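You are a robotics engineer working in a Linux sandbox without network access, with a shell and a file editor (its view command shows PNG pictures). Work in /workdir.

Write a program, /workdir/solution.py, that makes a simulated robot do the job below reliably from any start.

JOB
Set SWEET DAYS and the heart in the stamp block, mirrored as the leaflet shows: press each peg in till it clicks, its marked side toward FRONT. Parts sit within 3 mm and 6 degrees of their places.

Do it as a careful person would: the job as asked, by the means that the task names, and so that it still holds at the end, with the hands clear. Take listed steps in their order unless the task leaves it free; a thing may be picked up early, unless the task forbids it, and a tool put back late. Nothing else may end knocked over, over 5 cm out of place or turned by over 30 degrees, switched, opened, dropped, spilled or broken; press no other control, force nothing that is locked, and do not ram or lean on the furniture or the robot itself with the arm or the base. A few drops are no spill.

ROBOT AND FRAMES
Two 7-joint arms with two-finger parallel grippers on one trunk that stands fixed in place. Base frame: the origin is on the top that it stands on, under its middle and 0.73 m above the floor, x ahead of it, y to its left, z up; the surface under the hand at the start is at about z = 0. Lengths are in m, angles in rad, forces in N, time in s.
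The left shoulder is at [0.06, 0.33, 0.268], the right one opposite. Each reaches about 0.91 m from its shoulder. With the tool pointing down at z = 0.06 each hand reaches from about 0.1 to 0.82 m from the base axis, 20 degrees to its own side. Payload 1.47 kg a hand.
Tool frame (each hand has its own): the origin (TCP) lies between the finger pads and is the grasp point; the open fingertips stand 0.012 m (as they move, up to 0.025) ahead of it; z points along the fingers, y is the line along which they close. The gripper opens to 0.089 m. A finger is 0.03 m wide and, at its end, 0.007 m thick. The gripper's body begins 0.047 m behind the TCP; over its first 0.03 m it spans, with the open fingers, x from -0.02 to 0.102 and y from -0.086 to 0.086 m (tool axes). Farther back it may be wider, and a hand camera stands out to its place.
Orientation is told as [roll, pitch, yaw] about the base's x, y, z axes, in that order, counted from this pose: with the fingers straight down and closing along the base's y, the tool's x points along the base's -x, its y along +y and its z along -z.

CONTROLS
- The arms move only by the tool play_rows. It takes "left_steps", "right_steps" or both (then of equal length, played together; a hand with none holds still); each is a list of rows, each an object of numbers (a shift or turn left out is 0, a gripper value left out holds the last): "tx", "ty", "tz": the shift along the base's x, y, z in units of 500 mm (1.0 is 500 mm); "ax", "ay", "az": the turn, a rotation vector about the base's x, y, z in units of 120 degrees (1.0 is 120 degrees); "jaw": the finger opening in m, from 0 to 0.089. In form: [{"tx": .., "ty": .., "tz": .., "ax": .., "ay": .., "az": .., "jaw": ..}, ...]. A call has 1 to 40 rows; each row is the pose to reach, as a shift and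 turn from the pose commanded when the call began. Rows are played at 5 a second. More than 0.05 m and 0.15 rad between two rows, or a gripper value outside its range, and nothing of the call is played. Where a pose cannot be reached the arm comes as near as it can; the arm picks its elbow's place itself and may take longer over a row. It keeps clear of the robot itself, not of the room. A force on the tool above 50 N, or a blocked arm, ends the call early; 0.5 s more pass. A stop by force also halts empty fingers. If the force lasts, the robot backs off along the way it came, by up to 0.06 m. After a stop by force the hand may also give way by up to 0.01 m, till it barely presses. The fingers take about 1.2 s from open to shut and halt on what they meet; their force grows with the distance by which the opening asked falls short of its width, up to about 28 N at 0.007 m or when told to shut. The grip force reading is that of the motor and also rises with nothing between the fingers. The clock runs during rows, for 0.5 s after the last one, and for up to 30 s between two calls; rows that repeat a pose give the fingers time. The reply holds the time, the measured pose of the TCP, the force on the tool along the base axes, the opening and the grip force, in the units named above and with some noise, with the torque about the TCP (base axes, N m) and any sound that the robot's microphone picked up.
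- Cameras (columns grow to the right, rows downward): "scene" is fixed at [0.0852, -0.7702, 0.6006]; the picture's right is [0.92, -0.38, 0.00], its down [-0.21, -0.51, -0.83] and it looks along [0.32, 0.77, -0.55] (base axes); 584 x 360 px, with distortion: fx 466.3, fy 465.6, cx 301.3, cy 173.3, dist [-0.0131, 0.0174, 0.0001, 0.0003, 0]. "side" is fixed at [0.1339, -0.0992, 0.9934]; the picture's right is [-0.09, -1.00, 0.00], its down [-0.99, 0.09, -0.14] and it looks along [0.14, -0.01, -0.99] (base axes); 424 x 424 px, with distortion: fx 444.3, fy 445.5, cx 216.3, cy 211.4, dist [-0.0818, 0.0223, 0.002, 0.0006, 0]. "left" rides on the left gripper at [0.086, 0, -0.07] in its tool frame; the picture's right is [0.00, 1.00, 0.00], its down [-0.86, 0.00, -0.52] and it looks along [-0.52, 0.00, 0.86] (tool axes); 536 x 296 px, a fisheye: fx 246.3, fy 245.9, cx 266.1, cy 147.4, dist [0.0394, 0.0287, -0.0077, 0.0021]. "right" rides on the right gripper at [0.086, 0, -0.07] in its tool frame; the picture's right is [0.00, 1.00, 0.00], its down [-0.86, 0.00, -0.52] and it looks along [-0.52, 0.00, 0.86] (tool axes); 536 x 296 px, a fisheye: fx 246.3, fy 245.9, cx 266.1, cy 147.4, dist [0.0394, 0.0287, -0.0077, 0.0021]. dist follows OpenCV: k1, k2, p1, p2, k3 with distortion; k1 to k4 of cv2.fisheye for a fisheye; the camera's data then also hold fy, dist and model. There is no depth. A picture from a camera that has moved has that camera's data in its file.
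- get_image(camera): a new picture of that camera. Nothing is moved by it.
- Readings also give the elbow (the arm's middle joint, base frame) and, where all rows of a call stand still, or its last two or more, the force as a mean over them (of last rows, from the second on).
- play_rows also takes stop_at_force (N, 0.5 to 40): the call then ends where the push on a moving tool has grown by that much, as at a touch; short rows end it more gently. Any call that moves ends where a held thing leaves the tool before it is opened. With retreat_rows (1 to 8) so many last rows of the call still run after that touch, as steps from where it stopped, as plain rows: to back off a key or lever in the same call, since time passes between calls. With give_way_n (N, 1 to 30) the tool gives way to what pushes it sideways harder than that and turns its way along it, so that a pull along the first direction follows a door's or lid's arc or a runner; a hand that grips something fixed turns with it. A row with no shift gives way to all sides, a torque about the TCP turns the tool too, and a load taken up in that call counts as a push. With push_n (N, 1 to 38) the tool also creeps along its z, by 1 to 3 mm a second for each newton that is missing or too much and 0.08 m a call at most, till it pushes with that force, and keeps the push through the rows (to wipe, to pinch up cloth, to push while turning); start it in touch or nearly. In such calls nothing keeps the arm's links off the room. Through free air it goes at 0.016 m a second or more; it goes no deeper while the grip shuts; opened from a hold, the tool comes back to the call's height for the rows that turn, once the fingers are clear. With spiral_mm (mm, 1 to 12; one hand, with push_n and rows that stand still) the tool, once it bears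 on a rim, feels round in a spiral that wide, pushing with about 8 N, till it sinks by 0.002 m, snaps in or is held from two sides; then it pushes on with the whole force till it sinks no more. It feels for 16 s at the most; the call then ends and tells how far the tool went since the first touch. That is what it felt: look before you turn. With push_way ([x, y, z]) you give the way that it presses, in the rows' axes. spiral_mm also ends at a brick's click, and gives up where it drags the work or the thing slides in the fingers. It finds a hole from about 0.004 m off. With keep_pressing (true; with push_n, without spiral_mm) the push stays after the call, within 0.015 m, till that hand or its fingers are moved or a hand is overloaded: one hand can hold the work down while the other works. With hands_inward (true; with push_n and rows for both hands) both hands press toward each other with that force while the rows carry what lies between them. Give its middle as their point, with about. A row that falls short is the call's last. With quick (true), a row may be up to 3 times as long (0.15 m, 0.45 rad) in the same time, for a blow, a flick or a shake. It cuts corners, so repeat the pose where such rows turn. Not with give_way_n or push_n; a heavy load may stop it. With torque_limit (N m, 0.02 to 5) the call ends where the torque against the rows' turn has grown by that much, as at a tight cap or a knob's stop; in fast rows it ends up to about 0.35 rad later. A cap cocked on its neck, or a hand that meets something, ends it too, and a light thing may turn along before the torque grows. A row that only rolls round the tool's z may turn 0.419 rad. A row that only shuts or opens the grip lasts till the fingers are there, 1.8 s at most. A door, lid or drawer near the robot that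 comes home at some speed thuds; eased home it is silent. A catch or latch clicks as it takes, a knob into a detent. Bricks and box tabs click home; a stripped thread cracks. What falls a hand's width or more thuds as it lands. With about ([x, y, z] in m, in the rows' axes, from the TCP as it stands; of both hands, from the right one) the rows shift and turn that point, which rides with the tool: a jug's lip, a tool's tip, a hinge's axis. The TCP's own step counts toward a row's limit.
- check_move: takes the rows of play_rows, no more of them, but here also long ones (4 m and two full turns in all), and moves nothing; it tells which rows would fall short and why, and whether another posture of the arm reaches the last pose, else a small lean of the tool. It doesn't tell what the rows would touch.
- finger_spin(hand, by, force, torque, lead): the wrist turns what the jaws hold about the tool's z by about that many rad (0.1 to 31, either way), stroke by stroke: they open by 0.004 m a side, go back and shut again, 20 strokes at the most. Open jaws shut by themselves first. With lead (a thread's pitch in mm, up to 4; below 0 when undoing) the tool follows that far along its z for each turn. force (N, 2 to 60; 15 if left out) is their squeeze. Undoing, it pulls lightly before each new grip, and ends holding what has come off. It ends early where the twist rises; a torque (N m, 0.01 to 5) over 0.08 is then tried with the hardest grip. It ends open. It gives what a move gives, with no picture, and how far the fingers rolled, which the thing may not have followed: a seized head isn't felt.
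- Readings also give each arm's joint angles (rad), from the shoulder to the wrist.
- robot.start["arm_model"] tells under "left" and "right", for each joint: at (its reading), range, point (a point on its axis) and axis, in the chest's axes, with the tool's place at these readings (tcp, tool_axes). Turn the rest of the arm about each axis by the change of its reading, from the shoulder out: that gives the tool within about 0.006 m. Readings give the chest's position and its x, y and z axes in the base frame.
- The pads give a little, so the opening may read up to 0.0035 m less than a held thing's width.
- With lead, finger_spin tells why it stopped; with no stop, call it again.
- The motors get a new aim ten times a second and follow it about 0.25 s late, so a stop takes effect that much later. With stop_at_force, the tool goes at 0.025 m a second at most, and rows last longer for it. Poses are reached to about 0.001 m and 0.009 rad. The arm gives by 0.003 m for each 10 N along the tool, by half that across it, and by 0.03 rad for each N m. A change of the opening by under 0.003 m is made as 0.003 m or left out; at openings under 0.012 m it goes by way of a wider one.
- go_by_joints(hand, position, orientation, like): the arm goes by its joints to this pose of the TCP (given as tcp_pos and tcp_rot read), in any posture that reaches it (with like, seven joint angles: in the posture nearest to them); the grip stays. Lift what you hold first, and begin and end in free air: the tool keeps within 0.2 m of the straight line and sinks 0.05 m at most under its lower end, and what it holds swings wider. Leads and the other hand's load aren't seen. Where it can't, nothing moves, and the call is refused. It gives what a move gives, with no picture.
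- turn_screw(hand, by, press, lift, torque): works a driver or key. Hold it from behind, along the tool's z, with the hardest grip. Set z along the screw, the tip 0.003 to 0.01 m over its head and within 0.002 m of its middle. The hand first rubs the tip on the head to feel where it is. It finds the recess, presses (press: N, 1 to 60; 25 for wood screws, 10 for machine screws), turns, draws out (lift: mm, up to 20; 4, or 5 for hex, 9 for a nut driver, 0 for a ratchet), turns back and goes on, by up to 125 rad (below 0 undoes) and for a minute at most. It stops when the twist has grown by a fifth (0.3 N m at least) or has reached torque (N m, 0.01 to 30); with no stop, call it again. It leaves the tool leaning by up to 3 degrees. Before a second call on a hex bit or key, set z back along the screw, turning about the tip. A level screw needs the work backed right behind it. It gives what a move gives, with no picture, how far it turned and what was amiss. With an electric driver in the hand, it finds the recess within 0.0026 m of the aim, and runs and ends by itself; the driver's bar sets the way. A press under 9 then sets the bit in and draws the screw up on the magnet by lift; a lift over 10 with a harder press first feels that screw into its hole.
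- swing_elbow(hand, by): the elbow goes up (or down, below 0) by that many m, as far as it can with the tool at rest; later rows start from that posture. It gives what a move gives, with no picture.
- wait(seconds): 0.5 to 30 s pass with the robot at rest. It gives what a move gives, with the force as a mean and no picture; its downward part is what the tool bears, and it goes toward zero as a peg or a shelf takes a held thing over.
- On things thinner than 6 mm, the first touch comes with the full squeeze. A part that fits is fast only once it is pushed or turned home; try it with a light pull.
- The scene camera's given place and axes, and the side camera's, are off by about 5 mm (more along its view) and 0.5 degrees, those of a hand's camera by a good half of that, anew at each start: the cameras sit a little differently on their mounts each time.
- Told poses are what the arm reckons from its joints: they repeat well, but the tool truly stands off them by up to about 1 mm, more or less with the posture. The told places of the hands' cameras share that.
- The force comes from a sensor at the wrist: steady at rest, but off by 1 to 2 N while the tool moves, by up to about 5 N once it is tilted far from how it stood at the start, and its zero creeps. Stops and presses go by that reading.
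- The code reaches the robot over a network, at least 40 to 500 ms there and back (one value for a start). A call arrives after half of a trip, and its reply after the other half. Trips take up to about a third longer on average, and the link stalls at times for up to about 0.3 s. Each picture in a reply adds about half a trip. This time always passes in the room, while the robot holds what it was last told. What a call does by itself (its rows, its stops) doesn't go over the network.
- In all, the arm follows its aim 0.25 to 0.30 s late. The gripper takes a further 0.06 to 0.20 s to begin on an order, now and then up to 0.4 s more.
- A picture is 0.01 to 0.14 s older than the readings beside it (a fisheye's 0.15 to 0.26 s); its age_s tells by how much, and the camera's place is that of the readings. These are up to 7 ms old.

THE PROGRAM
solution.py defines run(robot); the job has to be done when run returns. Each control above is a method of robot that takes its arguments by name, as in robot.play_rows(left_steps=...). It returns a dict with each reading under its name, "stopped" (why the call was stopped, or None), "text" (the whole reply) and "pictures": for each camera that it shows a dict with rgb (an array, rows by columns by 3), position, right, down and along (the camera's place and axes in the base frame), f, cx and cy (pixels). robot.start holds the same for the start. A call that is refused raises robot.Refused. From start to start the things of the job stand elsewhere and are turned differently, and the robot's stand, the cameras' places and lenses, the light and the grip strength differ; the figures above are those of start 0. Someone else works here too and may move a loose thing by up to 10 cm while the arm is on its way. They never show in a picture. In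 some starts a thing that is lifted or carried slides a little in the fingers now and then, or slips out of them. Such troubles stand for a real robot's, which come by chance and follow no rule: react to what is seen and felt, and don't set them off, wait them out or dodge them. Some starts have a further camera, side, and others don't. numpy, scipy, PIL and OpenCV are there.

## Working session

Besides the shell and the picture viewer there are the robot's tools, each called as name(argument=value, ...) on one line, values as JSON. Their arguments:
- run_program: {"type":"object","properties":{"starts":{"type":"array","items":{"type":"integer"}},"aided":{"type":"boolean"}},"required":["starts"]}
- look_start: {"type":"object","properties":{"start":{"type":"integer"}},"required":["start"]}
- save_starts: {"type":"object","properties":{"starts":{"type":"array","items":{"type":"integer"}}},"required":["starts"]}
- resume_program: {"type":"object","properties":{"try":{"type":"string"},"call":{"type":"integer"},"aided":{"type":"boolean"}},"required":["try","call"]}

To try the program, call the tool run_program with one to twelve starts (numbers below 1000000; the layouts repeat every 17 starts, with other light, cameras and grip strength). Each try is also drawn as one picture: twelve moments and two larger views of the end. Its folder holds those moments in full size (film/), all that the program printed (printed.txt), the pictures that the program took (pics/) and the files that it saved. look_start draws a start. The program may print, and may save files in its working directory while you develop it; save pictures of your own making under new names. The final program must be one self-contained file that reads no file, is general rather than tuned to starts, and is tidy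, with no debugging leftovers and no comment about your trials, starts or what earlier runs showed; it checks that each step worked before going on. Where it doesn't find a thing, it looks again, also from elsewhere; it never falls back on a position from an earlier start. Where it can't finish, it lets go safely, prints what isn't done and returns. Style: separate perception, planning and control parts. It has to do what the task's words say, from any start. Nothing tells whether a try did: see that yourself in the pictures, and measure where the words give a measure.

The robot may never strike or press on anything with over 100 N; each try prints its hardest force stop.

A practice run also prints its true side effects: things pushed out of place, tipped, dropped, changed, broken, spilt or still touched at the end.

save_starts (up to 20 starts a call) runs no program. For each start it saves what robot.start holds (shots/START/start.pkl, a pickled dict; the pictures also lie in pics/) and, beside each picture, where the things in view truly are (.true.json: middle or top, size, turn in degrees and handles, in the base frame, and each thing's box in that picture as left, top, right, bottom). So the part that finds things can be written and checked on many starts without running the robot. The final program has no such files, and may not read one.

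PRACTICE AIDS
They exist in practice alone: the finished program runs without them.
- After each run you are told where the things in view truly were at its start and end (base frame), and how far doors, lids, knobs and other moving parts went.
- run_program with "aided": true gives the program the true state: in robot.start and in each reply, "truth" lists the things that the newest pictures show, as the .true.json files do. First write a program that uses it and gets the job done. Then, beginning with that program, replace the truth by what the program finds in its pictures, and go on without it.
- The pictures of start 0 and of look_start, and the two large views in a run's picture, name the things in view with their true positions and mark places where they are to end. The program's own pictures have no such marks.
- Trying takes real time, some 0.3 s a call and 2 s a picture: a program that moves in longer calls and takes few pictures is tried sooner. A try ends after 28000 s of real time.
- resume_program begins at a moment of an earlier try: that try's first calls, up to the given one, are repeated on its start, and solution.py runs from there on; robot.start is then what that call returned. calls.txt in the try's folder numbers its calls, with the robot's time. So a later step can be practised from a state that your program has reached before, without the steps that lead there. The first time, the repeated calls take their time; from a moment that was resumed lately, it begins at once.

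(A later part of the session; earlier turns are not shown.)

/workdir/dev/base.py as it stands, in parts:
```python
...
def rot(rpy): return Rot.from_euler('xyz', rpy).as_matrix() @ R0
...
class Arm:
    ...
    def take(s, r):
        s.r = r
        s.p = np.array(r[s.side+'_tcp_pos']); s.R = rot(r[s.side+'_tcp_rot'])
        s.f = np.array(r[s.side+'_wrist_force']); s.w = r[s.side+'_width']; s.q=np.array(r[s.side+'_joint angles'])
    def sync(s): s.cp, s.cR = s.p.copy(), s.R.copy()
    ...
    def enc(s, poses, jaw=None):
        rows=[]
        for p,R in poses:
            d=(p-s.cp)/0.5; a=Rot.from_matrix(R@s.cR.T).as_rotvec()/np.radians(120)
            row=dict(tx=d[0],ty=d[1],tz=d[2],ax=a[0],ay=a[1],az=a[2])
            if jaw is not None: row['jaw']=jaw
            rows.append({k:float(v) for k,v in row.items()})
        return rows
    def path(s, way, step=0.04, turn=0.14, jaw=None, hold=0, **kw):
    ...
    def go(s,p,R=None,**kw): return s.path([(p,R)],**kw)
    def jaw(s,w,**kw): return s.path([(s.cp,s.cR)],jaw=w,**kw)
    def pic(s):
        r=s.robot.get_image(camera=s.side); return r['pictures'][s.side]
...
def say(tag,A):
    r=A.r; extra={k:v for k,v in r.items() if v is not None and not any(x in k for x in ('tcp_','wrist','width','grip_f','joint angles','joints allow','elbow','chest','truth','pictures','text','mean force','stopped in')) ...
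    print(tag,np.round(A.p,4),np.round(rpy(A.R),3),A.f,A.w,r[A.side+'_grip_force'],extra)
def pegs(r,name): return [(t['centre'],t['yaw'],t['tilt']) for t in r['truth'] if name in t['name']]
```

View /tmp/a.png

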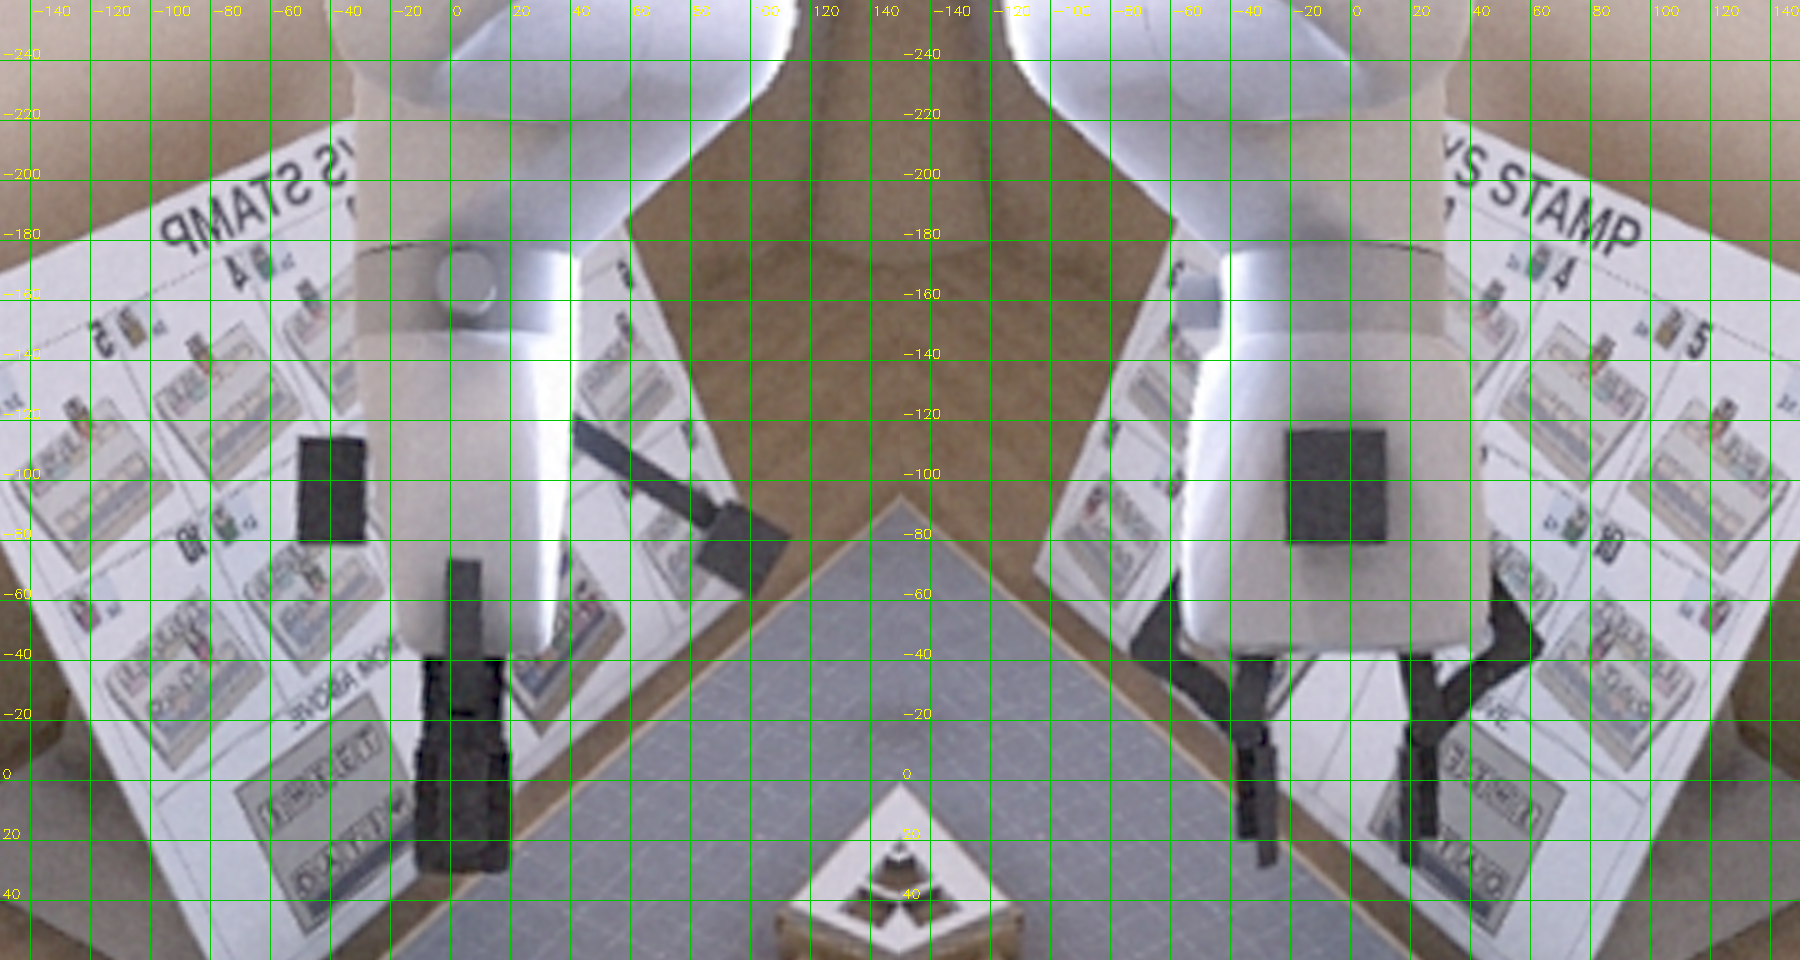

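View /tmp/b.png

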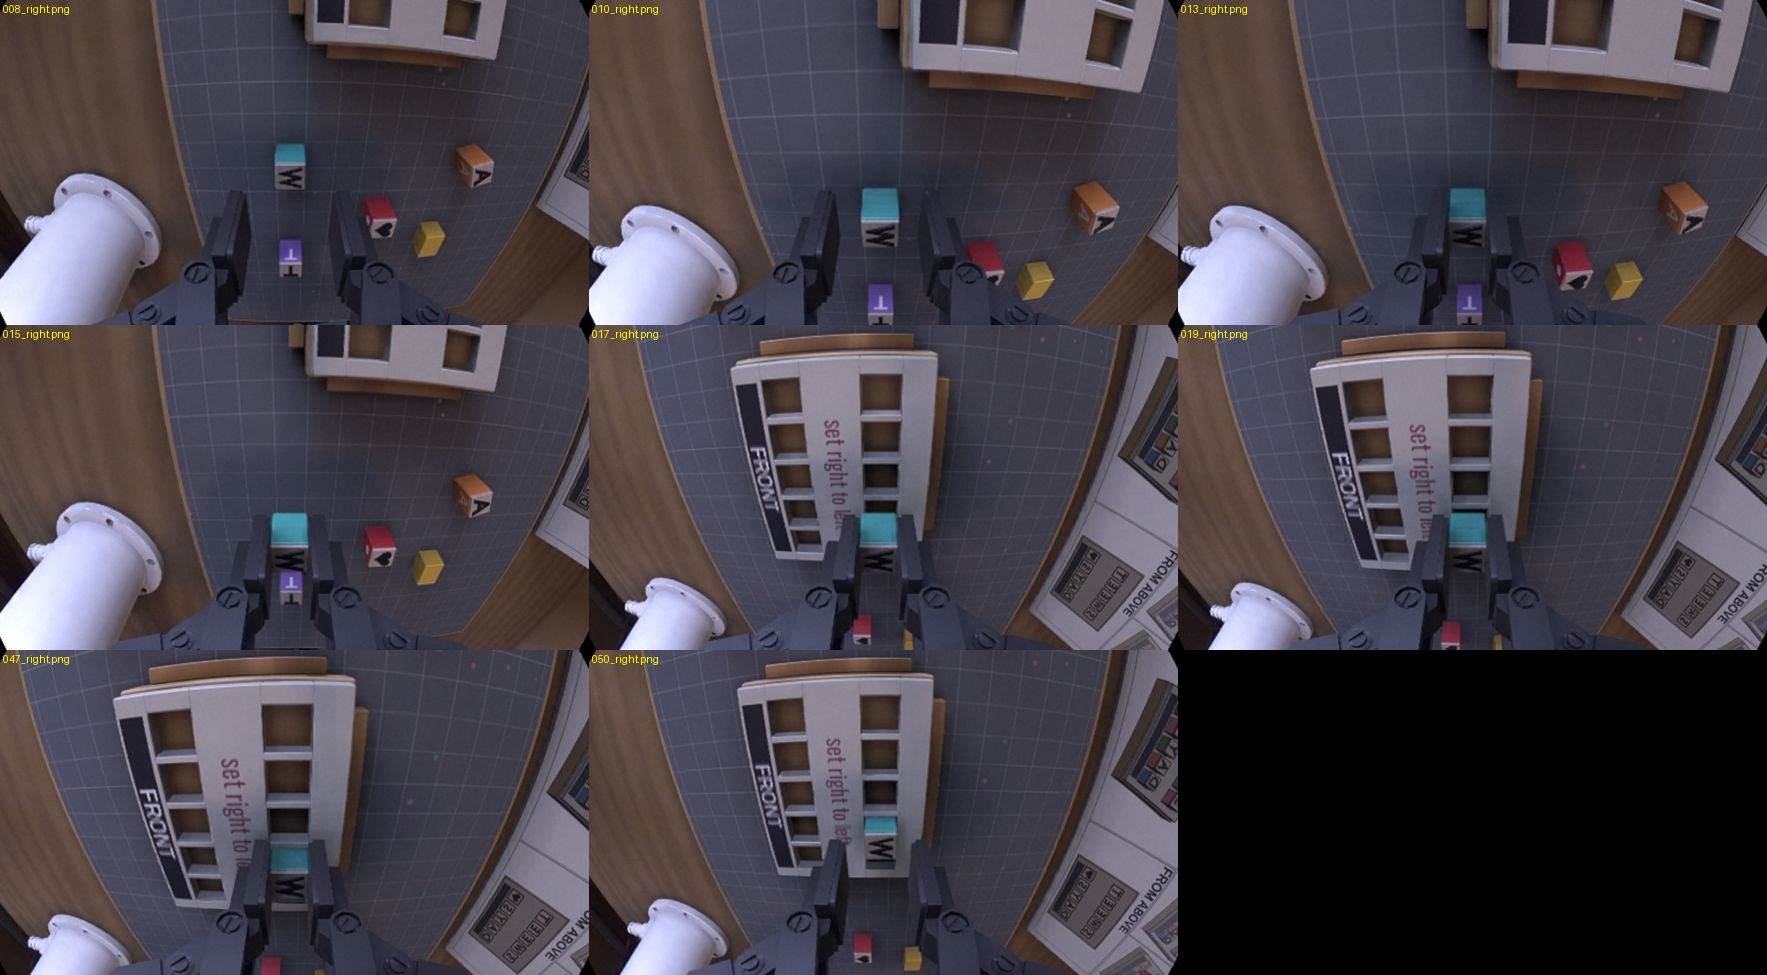

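```bash
cd /workdir; cat dev/base.py > solution.py; cat >> solution.py <<'EOF'
def run(robot):
    np.set_printoptions(precision=2,suppress=True,linewidth=200)
    L,A=Arm(robot,'left'),Arm(robot,'right')
    L.go([0.35,0.40,0.32],rot([0,0,1.57]))
    A.go([0.40,-0.2,0.2],rot([0,0,-1.57]))
    for pos in [(0.44,-0.1),(0.40,-0.3),(0.3,-0.05),(0.44,0.1)]:
        az=np.arctan2(pos[1]+0.33,pos[0]-0.06)
        for rel in (-110,-80,-50,0,50,80,110):
            yaw=az-np.pi+np.radians(rel); p=np.r_[pos,0.10]
            A.sync(); A.path([(p,rot([0,0,az-np.pi])),(p,rot([0,0,yaw]))])
            t=robot.check_move(right_steps=A.enc([(p,rot([0,1.047,yaw])),(p-[0,0,0.05],rot([0,1.047,yaw]))]))['text']
            if t.startswith('every'):
                r=A.go(p,rot([0,1.047,yaw])); print(pos,rel,A.q,np.array(r['right_elbow']),np.round(A.p-p,4)*1000, r['stopped'])
                A.go(p,rot([0,0,yaw]))
            else: print(pos,rel,t[27:200])
EOF
cp solution.py dev/exp_tilt.py
```

```text
(no output)
```

run_program(starts=[2])

```text
start 2: the program ran to its end; ended at 287 s after 124 calls; force stops 0; side effects: none; picture: runs/005_start2/film.png
truly, at the start (base frame, m): pink letter peg middle [0.42, 0.225, 0.027], turned 98.0 degrees; teal letter peg middle [0.3, -0.14, 0.032], turned -90.0 degrees; yellow letter peg middle [0.294, 0.124, 0.027], turned -152.0 degrees; yellow letter peg middle [0.43, -0.23, 0.032], turned 90.0 degrees; purple letter peg middle [0.3, -0.23, 0.032], turned -180.0 degrees; blue letter peg middle [0.365, 0.185, 0.032], turned -90.0 degrees; orange letter peg middle [0.43, -0.14, 0.032], turned -75.0 degrees; green letter peg middle [0.3, 0.23, 0.032], turned -110.0 degrees; pink letter peg middle [0.43, 0.14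, 0.032], turned -90.0 degrees; red heart peg middle [0.365, -0.185, 0.032], turned -90.0 degrees; stamp block middle [0.36, 0.0, 0.033], turned -90.0 degrees; grey project board middle [0.38, 0.0, 0.014], turned -90.0 degrees; stamp leaflet middle [0.665, 0.0, 0.133], turned -90.0 degrees
truly, at the end (base frame, m): pink letter peg middle [0.42, 0.225, 0.027], turned 98.0 degrees; teal letter peg middle [0.3, -0.14, 0.032], turned -90.0 degrees; yellow letter peg middle [0.294, 0.124, 0.027], turned -152.0 degrees; yellow letter peg middle [0.43, -0.23, 0.032], turned 90.0 degrees; purple letter peg middle [0.3, -0.23, 0.032], turned 180.0 degrees; blue letter peg middle [0.365, 0.185, 0.032], turned -90.0 degrees; orange letter peg middle [0.43, -0.14, 0.032], turned -75.0 degrees; green letter peg middle [0.3, 0.23, 0.032], turned -110.0 degrees; pink letter peg middle [0.43, 0.14, 0.032], turned -90.0 degrees; red heart peg middle [0.355, -0.093, 0.032], turned -83.0 degrees; stamp block middle [0.36, 0.0, 0.033], turned -90.0 degrees; grey project board middle [0.38, 0.0, 0.014], turned -90.0 degrees; stamp leaflet middle [0.665, 0.0, 0.133], turned -90.0 degrees
  0.3] None
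(0.44, -0.1) 50 [ 0.48  0.15 -0.3   2.53  1.62  1.   -2.59] [ 0.15 -0.3   0.55] [-0.1  0.3  0. ] None
(0.44, -0.1) 80 [ 0.28  0.38 -0.18  2.17  1.11  1.32 -2.58] [ 0.21 -0.3   0.52] [0.9 0.3 0.1] None
(0.44, -0.1) 110 [ 0.24  0.62 -0.08  1.76  0.74  1.62 -2.63] [ 0.27 -0.28  0.47] [ 0.2 -0.2 -0.4] None
(0.4, -0.3) -110 [ 0.33  0.38  0.22  2.15 -0.7   1.56  2.78] [ 0.2  -0.27  0.52] [-0.1  0.6  0.2] None
(0.4, -0.3) -80 [ 0.26  0.17  0.39  2.5  -1.03  1.32  2.7 ] [ 0.15 -0.29  0.55] [-0.1  0.  -0.5] None
(0.4, -0.3) -50 [-0.13 -0.15  0.73  2.84 -1.46  0.92  2.65] [ 0.06 -0.29  0.56] [-0.3 -0.3  0. ] None
(0.4, -0.3) 0 : row 2 (row 2: joint 5 at its end (1 is at the shoulder); short by 0.038 m and 0.0 rad; another posture of the arm reaches the last pose)
(0.4, -0.3) 50 [ 0.95 -0.93 -1.54  2.95  0.53  0.23 -2.08] [-0.03 -0.55  0.44] [-0.7  0.6 -0.3] None
(0.4, -0.3) 80 [ 0.46  0.27 -0.95  2.48  1.12  1.45 -2.77] [ 0.18 -0.32  0.54] [ 0.2  0.8 -0.8] None
(0.4, -0.3) 110 [ 0.28  0.48 -0.69  2.14  0.83  1.69 -2.9 ] [ 0.23 -0.31  0.51] [ 0.5  0.8 -0.5] None
(0.3, -0.05) -110 [ 0.93  0.47  0.38  2.05 -0.78  1.63  2.79] [ 0.15 -0.18  0.51] [1.  0.5 0.7] None
(0.3, -0.05) -80 [ 0.76  0.26  0.63  2.41 -1.11  1.39  2.7 ] [ 0.12 -0.23  0.54] [0.9 0.1 0.4] None
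(0.3, -0.05) -50 [ 0.21 -0.09  1.12  2.76 -1.51  0.93  2.65] [ 0.05 -0.28  0.56] [ 0.2 -0.4  0. ] None
(0.3, -0.05) 0 [ 1.1   0.49 -0.23  3.07 -0.02 -1.46  0.11] [ 0.15 -0.17  0.5 ] [-0.8 -1.1  0.1] None
(0.3, -0.05) 50 [ 0.62 -0.03 -0.23  2.75  1.54  1.   -2.65] [ 0.1  -0.32  0.56] [ 0.5 -0.1 -0.6] None
(0.3, -0.05) 80 [ 0.41  0.21 -0.06  2.42  1.03  1.28 -2.65] [ 0.16 -0.29  0.54] [-0.2 -0.1  0. ] None
(0.3, -0.05) 110 [ 0.43  0.43  0.01  2.06  0.67  1.53 -2.7 ] [ 0.21 -0.26  0.51] [-0.1  0.6  0.2] None
(0.44, 0.1) -110 [ 1.46  1.12 -0.56  1.06 -0.35  1.65  2.18] [ 0.12 -0.05  0.36] [-0.2 -1.1  0. ] None
(0.44, 0.1) -80 [ 1.69  0.79 -0.64  1.73 -0.7   1.05  2.17] [ 0.06 -0.09  0.44] [-0.1  0.2  0.3] None
(0.44, 0.1) -50 [ 1.89  0.64 -0.9   2.11 -1.26  0.5   2.35] [ 0.04 -0.13  0.48] [ 0.1 -0.1 -0.1] None
(0.44, 0.1) 0 [ 0.86  0.56 -0.01  2.45 -0.01 -0.91  0.01] [ 0.19 -0.18  0.49] [ 0.4 -0.5  0.6] None
(0.44, 0.1) 50 [-0.28  0.71  1.    2.12  1.17  0.41 -2.32] [ 0.28 -0.35  0.47] [-0.7  1.4  0.7] None
(0.44, 0.1) 80 [-0.04  0.81  0.7   1.74  0.65  1.03 -2.15] [ 0.3  -0.31  0.44] [-1.5 -0.5 -0.2] None
(0.44, 0.1) 110 [ 0.23  1.13  0.59  1.05  0.33  1.65 -2.17] [ 0.33 -0.24  0.35] [0.2 1.1 0. ] None
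```

```bash
cd /workdir; cat $(ls -d runs/* | tail -1)/printed.txt
```

```text
(0.44, -0.1) -110 [ 1.24  0.65 -0.38  1.79 -0.55  1.49  2.48] [ 0.15 -0.13  0.47] [-0.2  0.4  1. ] None
(0.44, -0.1) -80 [ 1.26  0.39 -0.3   2.19 -0.99  1.19  2.5 ] [ 0.12 -0.19  0.52] [ 0.4 -0.3  0.8] None
(0.44, -0.1) -50 [ 1.03  0.14 -0.12  2.53 -1.59  0.94  2.59] [ 0.11 -0.25  0.55] [-0.4 -0.1  0.6] None
(0.44, -0.1) 0 [ 0.74  0.45 -0.21  2.86 -0.04 -1.21  0.1 ] [ 0.2  -0.22  0.51] [-0.1 -0.5  0.3] None
(0.44, -0.1) 50 [ 0.48  0.15 -0.3   2.53  1.62  1.   -2.59] [ 0.15 -0.3   0.55] [-0.1  0.3  0. ] None
(0.44, -0.1) 80 [ 0.28  0.38 -0.18  2.17  1.11  1.32 -2.58] [ 0.21 -0.3   0.52] [0.9 0.3 0.1] None
(0.44, -0.1) 110 [ 0.24  0.62 -0.08  1.76  0.74  1.62 -2.63] [ 0.27 -0.28  0.47] [ 0.2 -0.2 -0.4] None
(0.4, -0.3) -110 [ 0.33  0.38  0.22  2.15 -0.7   1.56  2.78] [ 0.2  -0.27  0.52] [-0.1  0.6  0.2] None
(0.4, -0.3) -80 [ 0.26  0.17  0.39  2.5  -1.03  1.32  2.7 ] [ 0.15 -0.29  0.55] [-0.1  0.  -0.5] None
(0.4, -0.3) -50 [-0.13 -0.15  0.73  2.84 -1.46  0.92  2.65] [ 0.06 -0.29  0.56] [-0.3 -0.3  0. ] None
(0.4, -0.3) 0 : row 2 (row 2: joint 5 at its end (1 is at the shoulder); short by 0.038 m and 0.0 rad; another posture of the arm reaches the last pose)
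(0.4, -0.3) 50 [ 0.95 -0.93 -1.54  2.95  0.53  0.23 -2.08] [-0.03 -0.55  0.44] [-0.7  0.6 -0.3] None
(0.4, -0.3) 80 [ 0.46  0.27 -0.95  2.48  1.12  1.45 -2.77] [ 0.18 -0.32  0.54] [ 0.2  0.8 -0.8] None
(0.4, -0.3) 110 [ 0.28  0.48 -0.69  2.14  0.83  1.69 -2.9 ] [ 0.23 -0.31  0.51] [ 0.5  0.8 -0.5] None
(0.3, -0.05) -110 [ 0.93  0.47  0.38  2.05 -0.78  1.63  2.79] [ 0.15 -0.18  0.51] [1.  0.5 0.7] None
(0.3, -0.05) -80 [ 0.76  0.26  0.63  2.41 -1.11  1.39  2.7 ] [ 0.12 -0.23  0.54] [0.9 0.1 0.4] None
(0.3, -0.05) -50 [ 0.21 -0.09  1.12  2.76 -1.51  0.93  2.65] [ 0.05 -0.28  0.56] [ 0.2 -0.4  0. ] None
(0.3, -0.05) 0 [ 1.1   0.49 -0.23  3.07 -0.02 -1.46  0.11] [ 0.15 -0.17  0.5 ] [-0.8 -1.1  0.1] None
(0.3, -0.05) 50 [ 0.62 -0.03 -0.23  2.75  1.54  1.   -2.65] [ 0.1  -0.32  0.56] [ 0.5 -0.1 -0.6] None
(0.3, -0.05) 80 [ 0.41  0.21 -0.06  2.42  1.03  1.28 -2.65] [ 0.16 -0.29  0.54] [-0.2 -0.1  0. ] None
(0.3, -0.05) 110 [ 0.43  0.43  0.01  2.06  0.67  1.53 -2.7 ] [ 0.21 -0.26  0.51] [-0.1  0.6  0.2] None
(0.44, 0.1) -110 [ 1.46  1.12 -0.56  1.06 -0.35  1.65  2.18] [ 0.12 -0.05  0.36] [-0.2 -1.1  0. ] None
(0.44, 0.1) -80 [ 1.69  0.79 -0.64  1.73 -0.7   1.05  2.17] [ 0.06 -0.09  0.44] [-0.1  0.2  0.3] None
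(0.44, 0.1) -50 [ 1.89  0.64 -0.9   2.11 -1.26  0.5   2.35] [ 0.04 -0.13  0.48] [ 0.1 -0.1 -0.1] None
(0.44, 0.1) 0 [ 0.86  0.56 -0.01  2.45 -0.01 -0.91  0.01] [ 0.19 -0.18  0.49] [ 0.4 -0.5  0.6] None
(0.44, 0.1) 50 [-0.28  0.71  1.    2.12  1.17  0.41 -2.32] [ 0.28 -0.35  0.47] [-0.7  1.4  0.7] None
(0.44, 0.1) 80 [-0.04  0.81  0.7   1.74  0.65  1.03 -2.15] [ 0.3  -0.31  0.44] [-1.5 -0.5 -0.2] None
(0.44, 0.1) 110 [ 0.23  1.13  0.59  1.05  0.33  1.65 -2.17] [ 0.33 -0.24  0.35] [0.2 1.1 0. ] None
```

```bash
cd /workdir; cat dev/base.py > solution.py; cat >> solution.py <<'EOF'
def run(robot):
    np.set_printoptions(precision=4,suppress=True,linewidth=200)
    L,A=Arm(robot,'left'),Arm(robot,'right')
    L.go([0.35,0.40,0.32],rot([0,0,1.57]))
    A.go([0.40,-0.2,0.2],rot([0,0,-1.57]))
    for z in (0.11,0.16):
        for yaw in (-60,-120,-180,-240,-300)[::1 if z<0.12 else -1]:
            A.go([0.36,0,z],rot([0,0,np.radians(yaw)]),hold=1); A.pic()
    Y=rot([0,0,-np.pi/2])
    def fine(p):
        A.go(p,Y,hold=1); A.go(A.cp+(p-A.p),hold=1)
    A.go([0.3,-0.14,0.1],Y,jaw=0.036); fine(np.array([0.3,-0.135,0.0585])); A.jaw(0.0); say('grip',A); A.go([0.3,-0.135,0.11])
    c=np.array([0.36+0.0235,-0.0222+0.005,0.091])
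    A.go(c+[0,0,0.02])
    for d in [(0,0),(0.7,0),(-0.7,0),(0,0.7),(0,-0.7),(1.3,0),(-1.3,0),(0,1.3),(0,-1.3),(2,0),(-2,0),(0,2),(0,-2)]:
        A.sync(); fine(c+np.r_[d,0]/1000); p0=A.p.copy()
        A.go(A.cp-[0,0,0.008],step=0.001,stop_at_force=6,hold=1); print(d,((p0-c)*1000).round(1),((A.p-c)*1000).round(1),A.f,bool(A.r['stopped']),A.r.get('heard'))
        A.go(A.cp+[0,0,0.012]); 
    print(pegs(robot.get_image(camera='right'),'block'))
    A.sync(); fine(c+[0.002,-0.0015,-0.002])
    r=A.path([(A.cp,None)],push_n=22,spiral_mm=4); say('spiral',A); print([l for l in r['text'].split('\n') if not l.startswith(('left','right_','chest'))])
    r=robot.wait(seconds=0.5); A.take(r); say('wait',A)
    print(pegs(robot.get_image(camera='right'),'teal'))
    A.jaw(0.03); A.go(A.cp+[0,0,0.04]); print(pegs(robot.get_image(camera='right'),'teal'))
    # second peg by push_n alone
    A.go([0.43,-0.23,0.11],jaw=0.036); fine(np.array([0.43,-0.225,0.0585])); A.jaw(0.0); say('grip',A); A.go([0.43,-0.225,0.115])
    c=np.array([0.36+0.0235,0.005,0.089]); A.go(c+[0,0,0.025]); fine(c)
    r=A.path([(A.cp,None)],push_n=22,spiral_mm=4); say('spiral',A); print([l for l in r['text'].split('\n') if not l.startswith(('left','right_','chest'))])
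    A.jaw(0.03); A.go(A.cp+[0,0,0.04]); r=robot.get_image(camera='right'); print(pegs(r,'yellow'),pegs(r,'block'))
EOF
cp solution.py dev/exp_ins.py
```

```text
(no output)
```

run_program(starts=[2], aided=true)

```text
start 2: the program ran to its end; ended at 162 s after 101 calls; force stops 0; side effects: none; picture: runs/006_start2/film.png
truly, at the start (base frame, m): pink letter peg middle [0.42, 0.225, 0.027], turned 98.0 degrees; teal letter peg middle [0.3, -0.14, 0.032], turned -90.0 degrees; yellow letter peg middle [0.294, 0.124, 0.027], turned -152.0 degrees; yellow letter peg middle [0.43, -0.23, 0.032], turned 90.0 degrees; purple letter peg middle [0.3, -0.23, 0.032], turned -180.0 degrees; blue letter peg middle [0.365, 0.185, 0.032], turned -90.0 degrees; orange letter peg middle [0.43, -0.14, 0.032], turned -75.0 degrees; green letter peg middle [0.3, 0.23, 0.032], turned -110.0 degrees; pink letter peg middle [0.43, 0.14, 0.032], turned -90.0 degrees; red heart peg middle [0.365, -0.185, 0.032], turned -90.0 degrees; stamp block middle [0.36, 0.0, 0.033], turned -90.0 degrees; grey project board middle [0.38, 0.0, 0.014], turned -90.0 degrees; stamp leaflet middle [0.665, 0.0, 0.133], turned -90.0 degrees
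truly, at the end (base frame, m): pink letter peg middle [0.42, 0.225, 0.027], turned 98.0 degrees; teal letter peg middle [0.383, -0.024, 0.051], turned -91.0 degrees; yellow letter peg middle [0.294, 0.124, 0.027], turned -152.0 degrees; yellow letter peg middle [0.383, 0.0, 0.051], turned 90.0 degrees; purple letter peg middle [0.3, -0.23, 0.032], turned -180.0 degrees; blue letter peg middle [0.365, 0.185, 0.032], turned -90.0 degrees; orange letter peg middle [0.43, -0.14, 0.032], turned -75.0 degrees; green letter peg middle [0.3, 0.23, 0.032], turned -110.0 degrees; pink letter peg middle [0.43, 0.14, 0.032], turned -90.0 degrees; red heart peg middle [0.365, -0.185, 0.032], turned -90.0 degrees; stamp block middle [0.359, -0.001, 0.033], turned -90.0 degrees; grey project board middle [0.38, 0.0, 0.014], turned -90.0 degrees; stamp leaflet middle [0.665, 0.0, 0.133], turned -90.0 degrees
 0.5] True None
(0.7, 0) [1.  0.1 0. ] [ 0.8  0.1 -2.8] [-0.8 -0.5  0.1] True None
(-0.7, 0) [-0.4  0.3  0. ] [ 0.4  0.2 -5.5] [ 0.7 -1.5  5.2] False None
(0, 0.7) [-0.2  0.9 -0.4] [ 0.1  0.9 -2.9] [ 0.  -0.1  0. ] True None
(0, -0.7) [ 0.1 -0.2  0.1] [-0.1  0.  -5.1] [-0.6  0.3  1.5] True None
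(1.3, 0) [ 1.6 -0.5  0.4] [ 1.2 -0.2 -3.3] [-2.1  0.2  1.6] True None
(-1.3, 0) [-1.   0.5  0.5] [ 0.6 -0.2 -5.1] [ 0.2 -0.2  1.2] True None
(0, 1.3) [0.1 2.1 0.1] [ 0.1  1.8 -3.4] [ 0.  -0.2  0. ] True None
(0, -1.3) [ 0.1 -1.4  0.3] [ 0.5 -0.6 -5.2] [0.7 1.1 4.2] False None
(2, 0) [ 1.8 -0.3  0.6] [ 1.7 -0.3 -3.4] [-0.4 -0.7  0.2] True None
(-2, 0) [-1.8  0.5 -0.7] [-1.4  0.3 -4. ] [ 0.2 -0.1  0.5] True None
(0, 2) [0.1 2.  0.7] [ 0.6  2.6 -3. ] [-0.2 -0.4  0.7] True None
(0, -2) [-0.2 -1.9  0. ] [-0.3 -0.9 -5. ] [-0.1  0.6  1.4] True None
[([0.36, -0.001, 0.033], -90.0, 0)]
spiral [ 0.384  -0.0174  0.0787] [-0.012 -0.009 -1.581] [-0.7 -1.1  2.4] 0.0182 28.3 {'stopped': 'stopped in row 1 (right hand): it sank and bears again, or is held from two sides; the commanded pose is now the measured one', 't': 130.9, 'the right tool went since the first touch': [-0.0019, 0.001, -0.0091], 'heard': 'snap'}
['t: 130.9', "right joints allow a turn about the tool's z of: [4.014, -2.269]", 'the right tool went since the first touch: [-0.0019, 0.001, -0.0091]', 'heard: snap', 'stopped in row 1 (right hand): it sank and bears again, or is held from two sides; the commanded pose is now the measured one']
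wait [ 0.3841 -0.0174  0.0787] [-0.014 -0.01  -1.581] [-1.1 -1.4  1.6] 0.0182 28.0 {'t': 132.2}
[([0.384, -0.023, 0.051], -91.0, 1)]
[([0.384, -0.023, 0.051], -91.0, 1)]
grip [ 0.4308 -0.225   0.0583] [-0.005  0.002 -1.573] [ 0.1 -0.2 -0.1] 0.0182 27.5 {'t': 142.1}
spiral [0.3837 0.0052 0.078 ] [-0.01  -0.017 -1.569] [-0.3 -1.   1.5] 0.0182 28.0 {'stopped': 'stopped in row 1 (right hand): it sank and bears again, or is held from two sides; the commanded pose is now the measured one', 't': 158.8, 'the right tool went since the first touch': [-0.0002, 0.0004, -0.0068], 'heard': 'snap'}
['t: 158.8', "right joints allow a turn about the tool's z of: [4.538, -2.443]", 'the right tool went since the first touch: [-0.0002, 0.0004, -0.0068]', 'heard: snap', 'stopped in row 1 (right hand): it sank and bears again, or is held from two sides; the commanded pose is now the measured one']
[([0.294, 0.124, 0.027], -152.0, 90), ([0.383, 0.0, 0.051], 90.0, 1)] [([0.359, -0.001, 0.033], -90.0, 0)]
```

```bash
cd /workdir; head -16 $(ls -d runs/* | tail -1)/printed.txt
```

```text
grip [ 0.3002 -0.1346  0.059 ] [ 0.002  0.002 -1.571] [-0.2 -0.2  0.1] 0.0182 27.6 {'t': 42.4}
(0, 0) [-0.6  1.  -0.7] [ 0.2  0.  -2.9] [ 0.2 -0.7  0.5] True None
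(0.7, 0) [1.  0.1 0. ] [ 0.8  0.1 -2.8] [-0.8 -0.5  0.1] True None
(-0.7, 0) [-0.4  0.3  0. ] [ 0.4  0.2 -5.5] [ 0.7 -1.5  5.2] False None
(0, 0.7) [-0.2  0.9 -0.4] [ 0.1  0.9 -2.9] [ 0.  -0.1  0. ] True None
(0, -0.7) [ 0.1 -0.2  0.1] [-0.1  0.  -5.1] [-0.6  0.3  1.5] True None
(1.3, 0) [ 1.6 -0.5  0.4] [ 1.2 -0.2 -3.3] [-2.1  0.2  1.6] True None
(-1.3, 0) [-1.   0.5  0.5] [ 0.6 -0.2 -5.1] [ 0.2 -0.2  1.2] True None
(0, 1.3) [0.1 2.1 0.1] [ 0.1  1.8 -3.4] [ 0.  -0.2  0. ] True None
(0, -1.3) [ 0.1 -1.4  0.3] [ 0.5 -0.6 -5.2] [0.7 1.1 4.2] False None
(2, 0) [ 1.8 -0.3  0.6] [ 1.7 -0.3 -3.4] [-0.4 -0.7  0.2] True None
(-2, 0) [-1.8  0.5 -0.7] [-1.4  0.3 -4. ] [ 0.2 -0.1  0.5] True None
(0, 2) [0.1 2.  0.7] [ 0.6  2.6 -3. ] [-0.2 -0.4  0.7] True None
(0, -2) [-0.2 -1.9  0. ] [-0.3 -0.9 -5. ] [-0.1  0.6  1.4] True None
[([0.36, -0.001, 0.033], -90.0, 0)]
spiral [ 0.384  -0.0174  0.0787] [-0.012 -0.009 -1.581] [-0.7 -1.1  2.4] 0.0182 28.3 {'stopped': 'stopped in row 1 (right hand): it sank and bears again, or is held from two sides; the commanded pose is now the measured one', 't': 130.9, 'the right tool went since the first touch': [-0.0019, 0.001, -0.0091], 'heard': 'snap'}
```

```bash
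cd /workdir; cat dev/base.py > solution.py; cat >> solution.py <<'EOF'
def run(robot):
    rng=np.random.default_rng(int(abs(robot.start['pictures']['scene']['position'][0])*1e5))
    H={'left':Arm(robot,'left'),'right':Arm(robot,'right')}; data=[]
    def snap(A,tag):
        r=robot.get_image(camera=A.side); data.append(dict(tag=tag,side=A.side,pic=r['pictures'][A.side],truth=r['truth'],p=A.p,R=A.R,w=A.w,q=A.q)); return r
    yaw={'left':0.,'right':0.}; sg={'left':1,'right':-1}
    def go(A,p,y,jaw=None):
        A.sync(); n=int(abs(y-yaw[A.side])/1.0)+1
        way=[(A.cp+(np.array(p)-A.cp)*(i+1)/n,rot([0,0,yaw[A.side]+(y-yaw[A.side])*(i+1)/n])) for i in range(n)]
        r=A.path(way,hold=1,jaw=jaw); yaw[A.side]=y
        if np.linalg.norm(A.p-p)>0.003: print('short',p,y,A.p,A.q)
    T={}
    for s,A in H.items(): go(A,[0.38,0.42*sg[s],0.28],sg[s]*1.57,jaw=0.04)
    for s,A in H.items():
        go(A,[0.42,0.12*sg[s],0.26],sg[s]*np.pi); r=snap(A,'survey')
        b=[t for t in r['truth'] if 'block' in t['name']][0]['centre']
        az=np.arctan2(b[1]-0.33*sg[s],b[0]-0.06)
        for d in (1.6,0,-1.6)[::sg[s]]:
            go(A,[b[0],b[1],0.12],sg[s]*np.pi+d); snap(A,'calib')
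        go(A,[b[0]+0.07,b[1]+0.16*sg[s],0.2],sg[s]*np.pi); r=snap(A,'station')
        for t in [t for t in r['truth'] if 'peg' in t['name'] and (t['centre'][1]-b[1])*sg[s]>0]:
            c=t['centre']; az=np.arctan2(c[1]-0.33*sg[s],c[0]-0.06)
            for k in range(2 if t['tilt'] else 1):
                go(A,[c[0]+rng.normal()*0.004,c[1]+rng.normal()*0.004,0.09],az+sg[s]*np.pi+rng.uniform(-2,2)); snap(A,'hover')
        go(A,[0.38,0.42*sg[s],0.28],sg[s]*1.57)
    pickle.dump(data,open('data.pkl','wb'))
EOF
cp solution.py dev/exp_data.py
```

```text
(no output)
```

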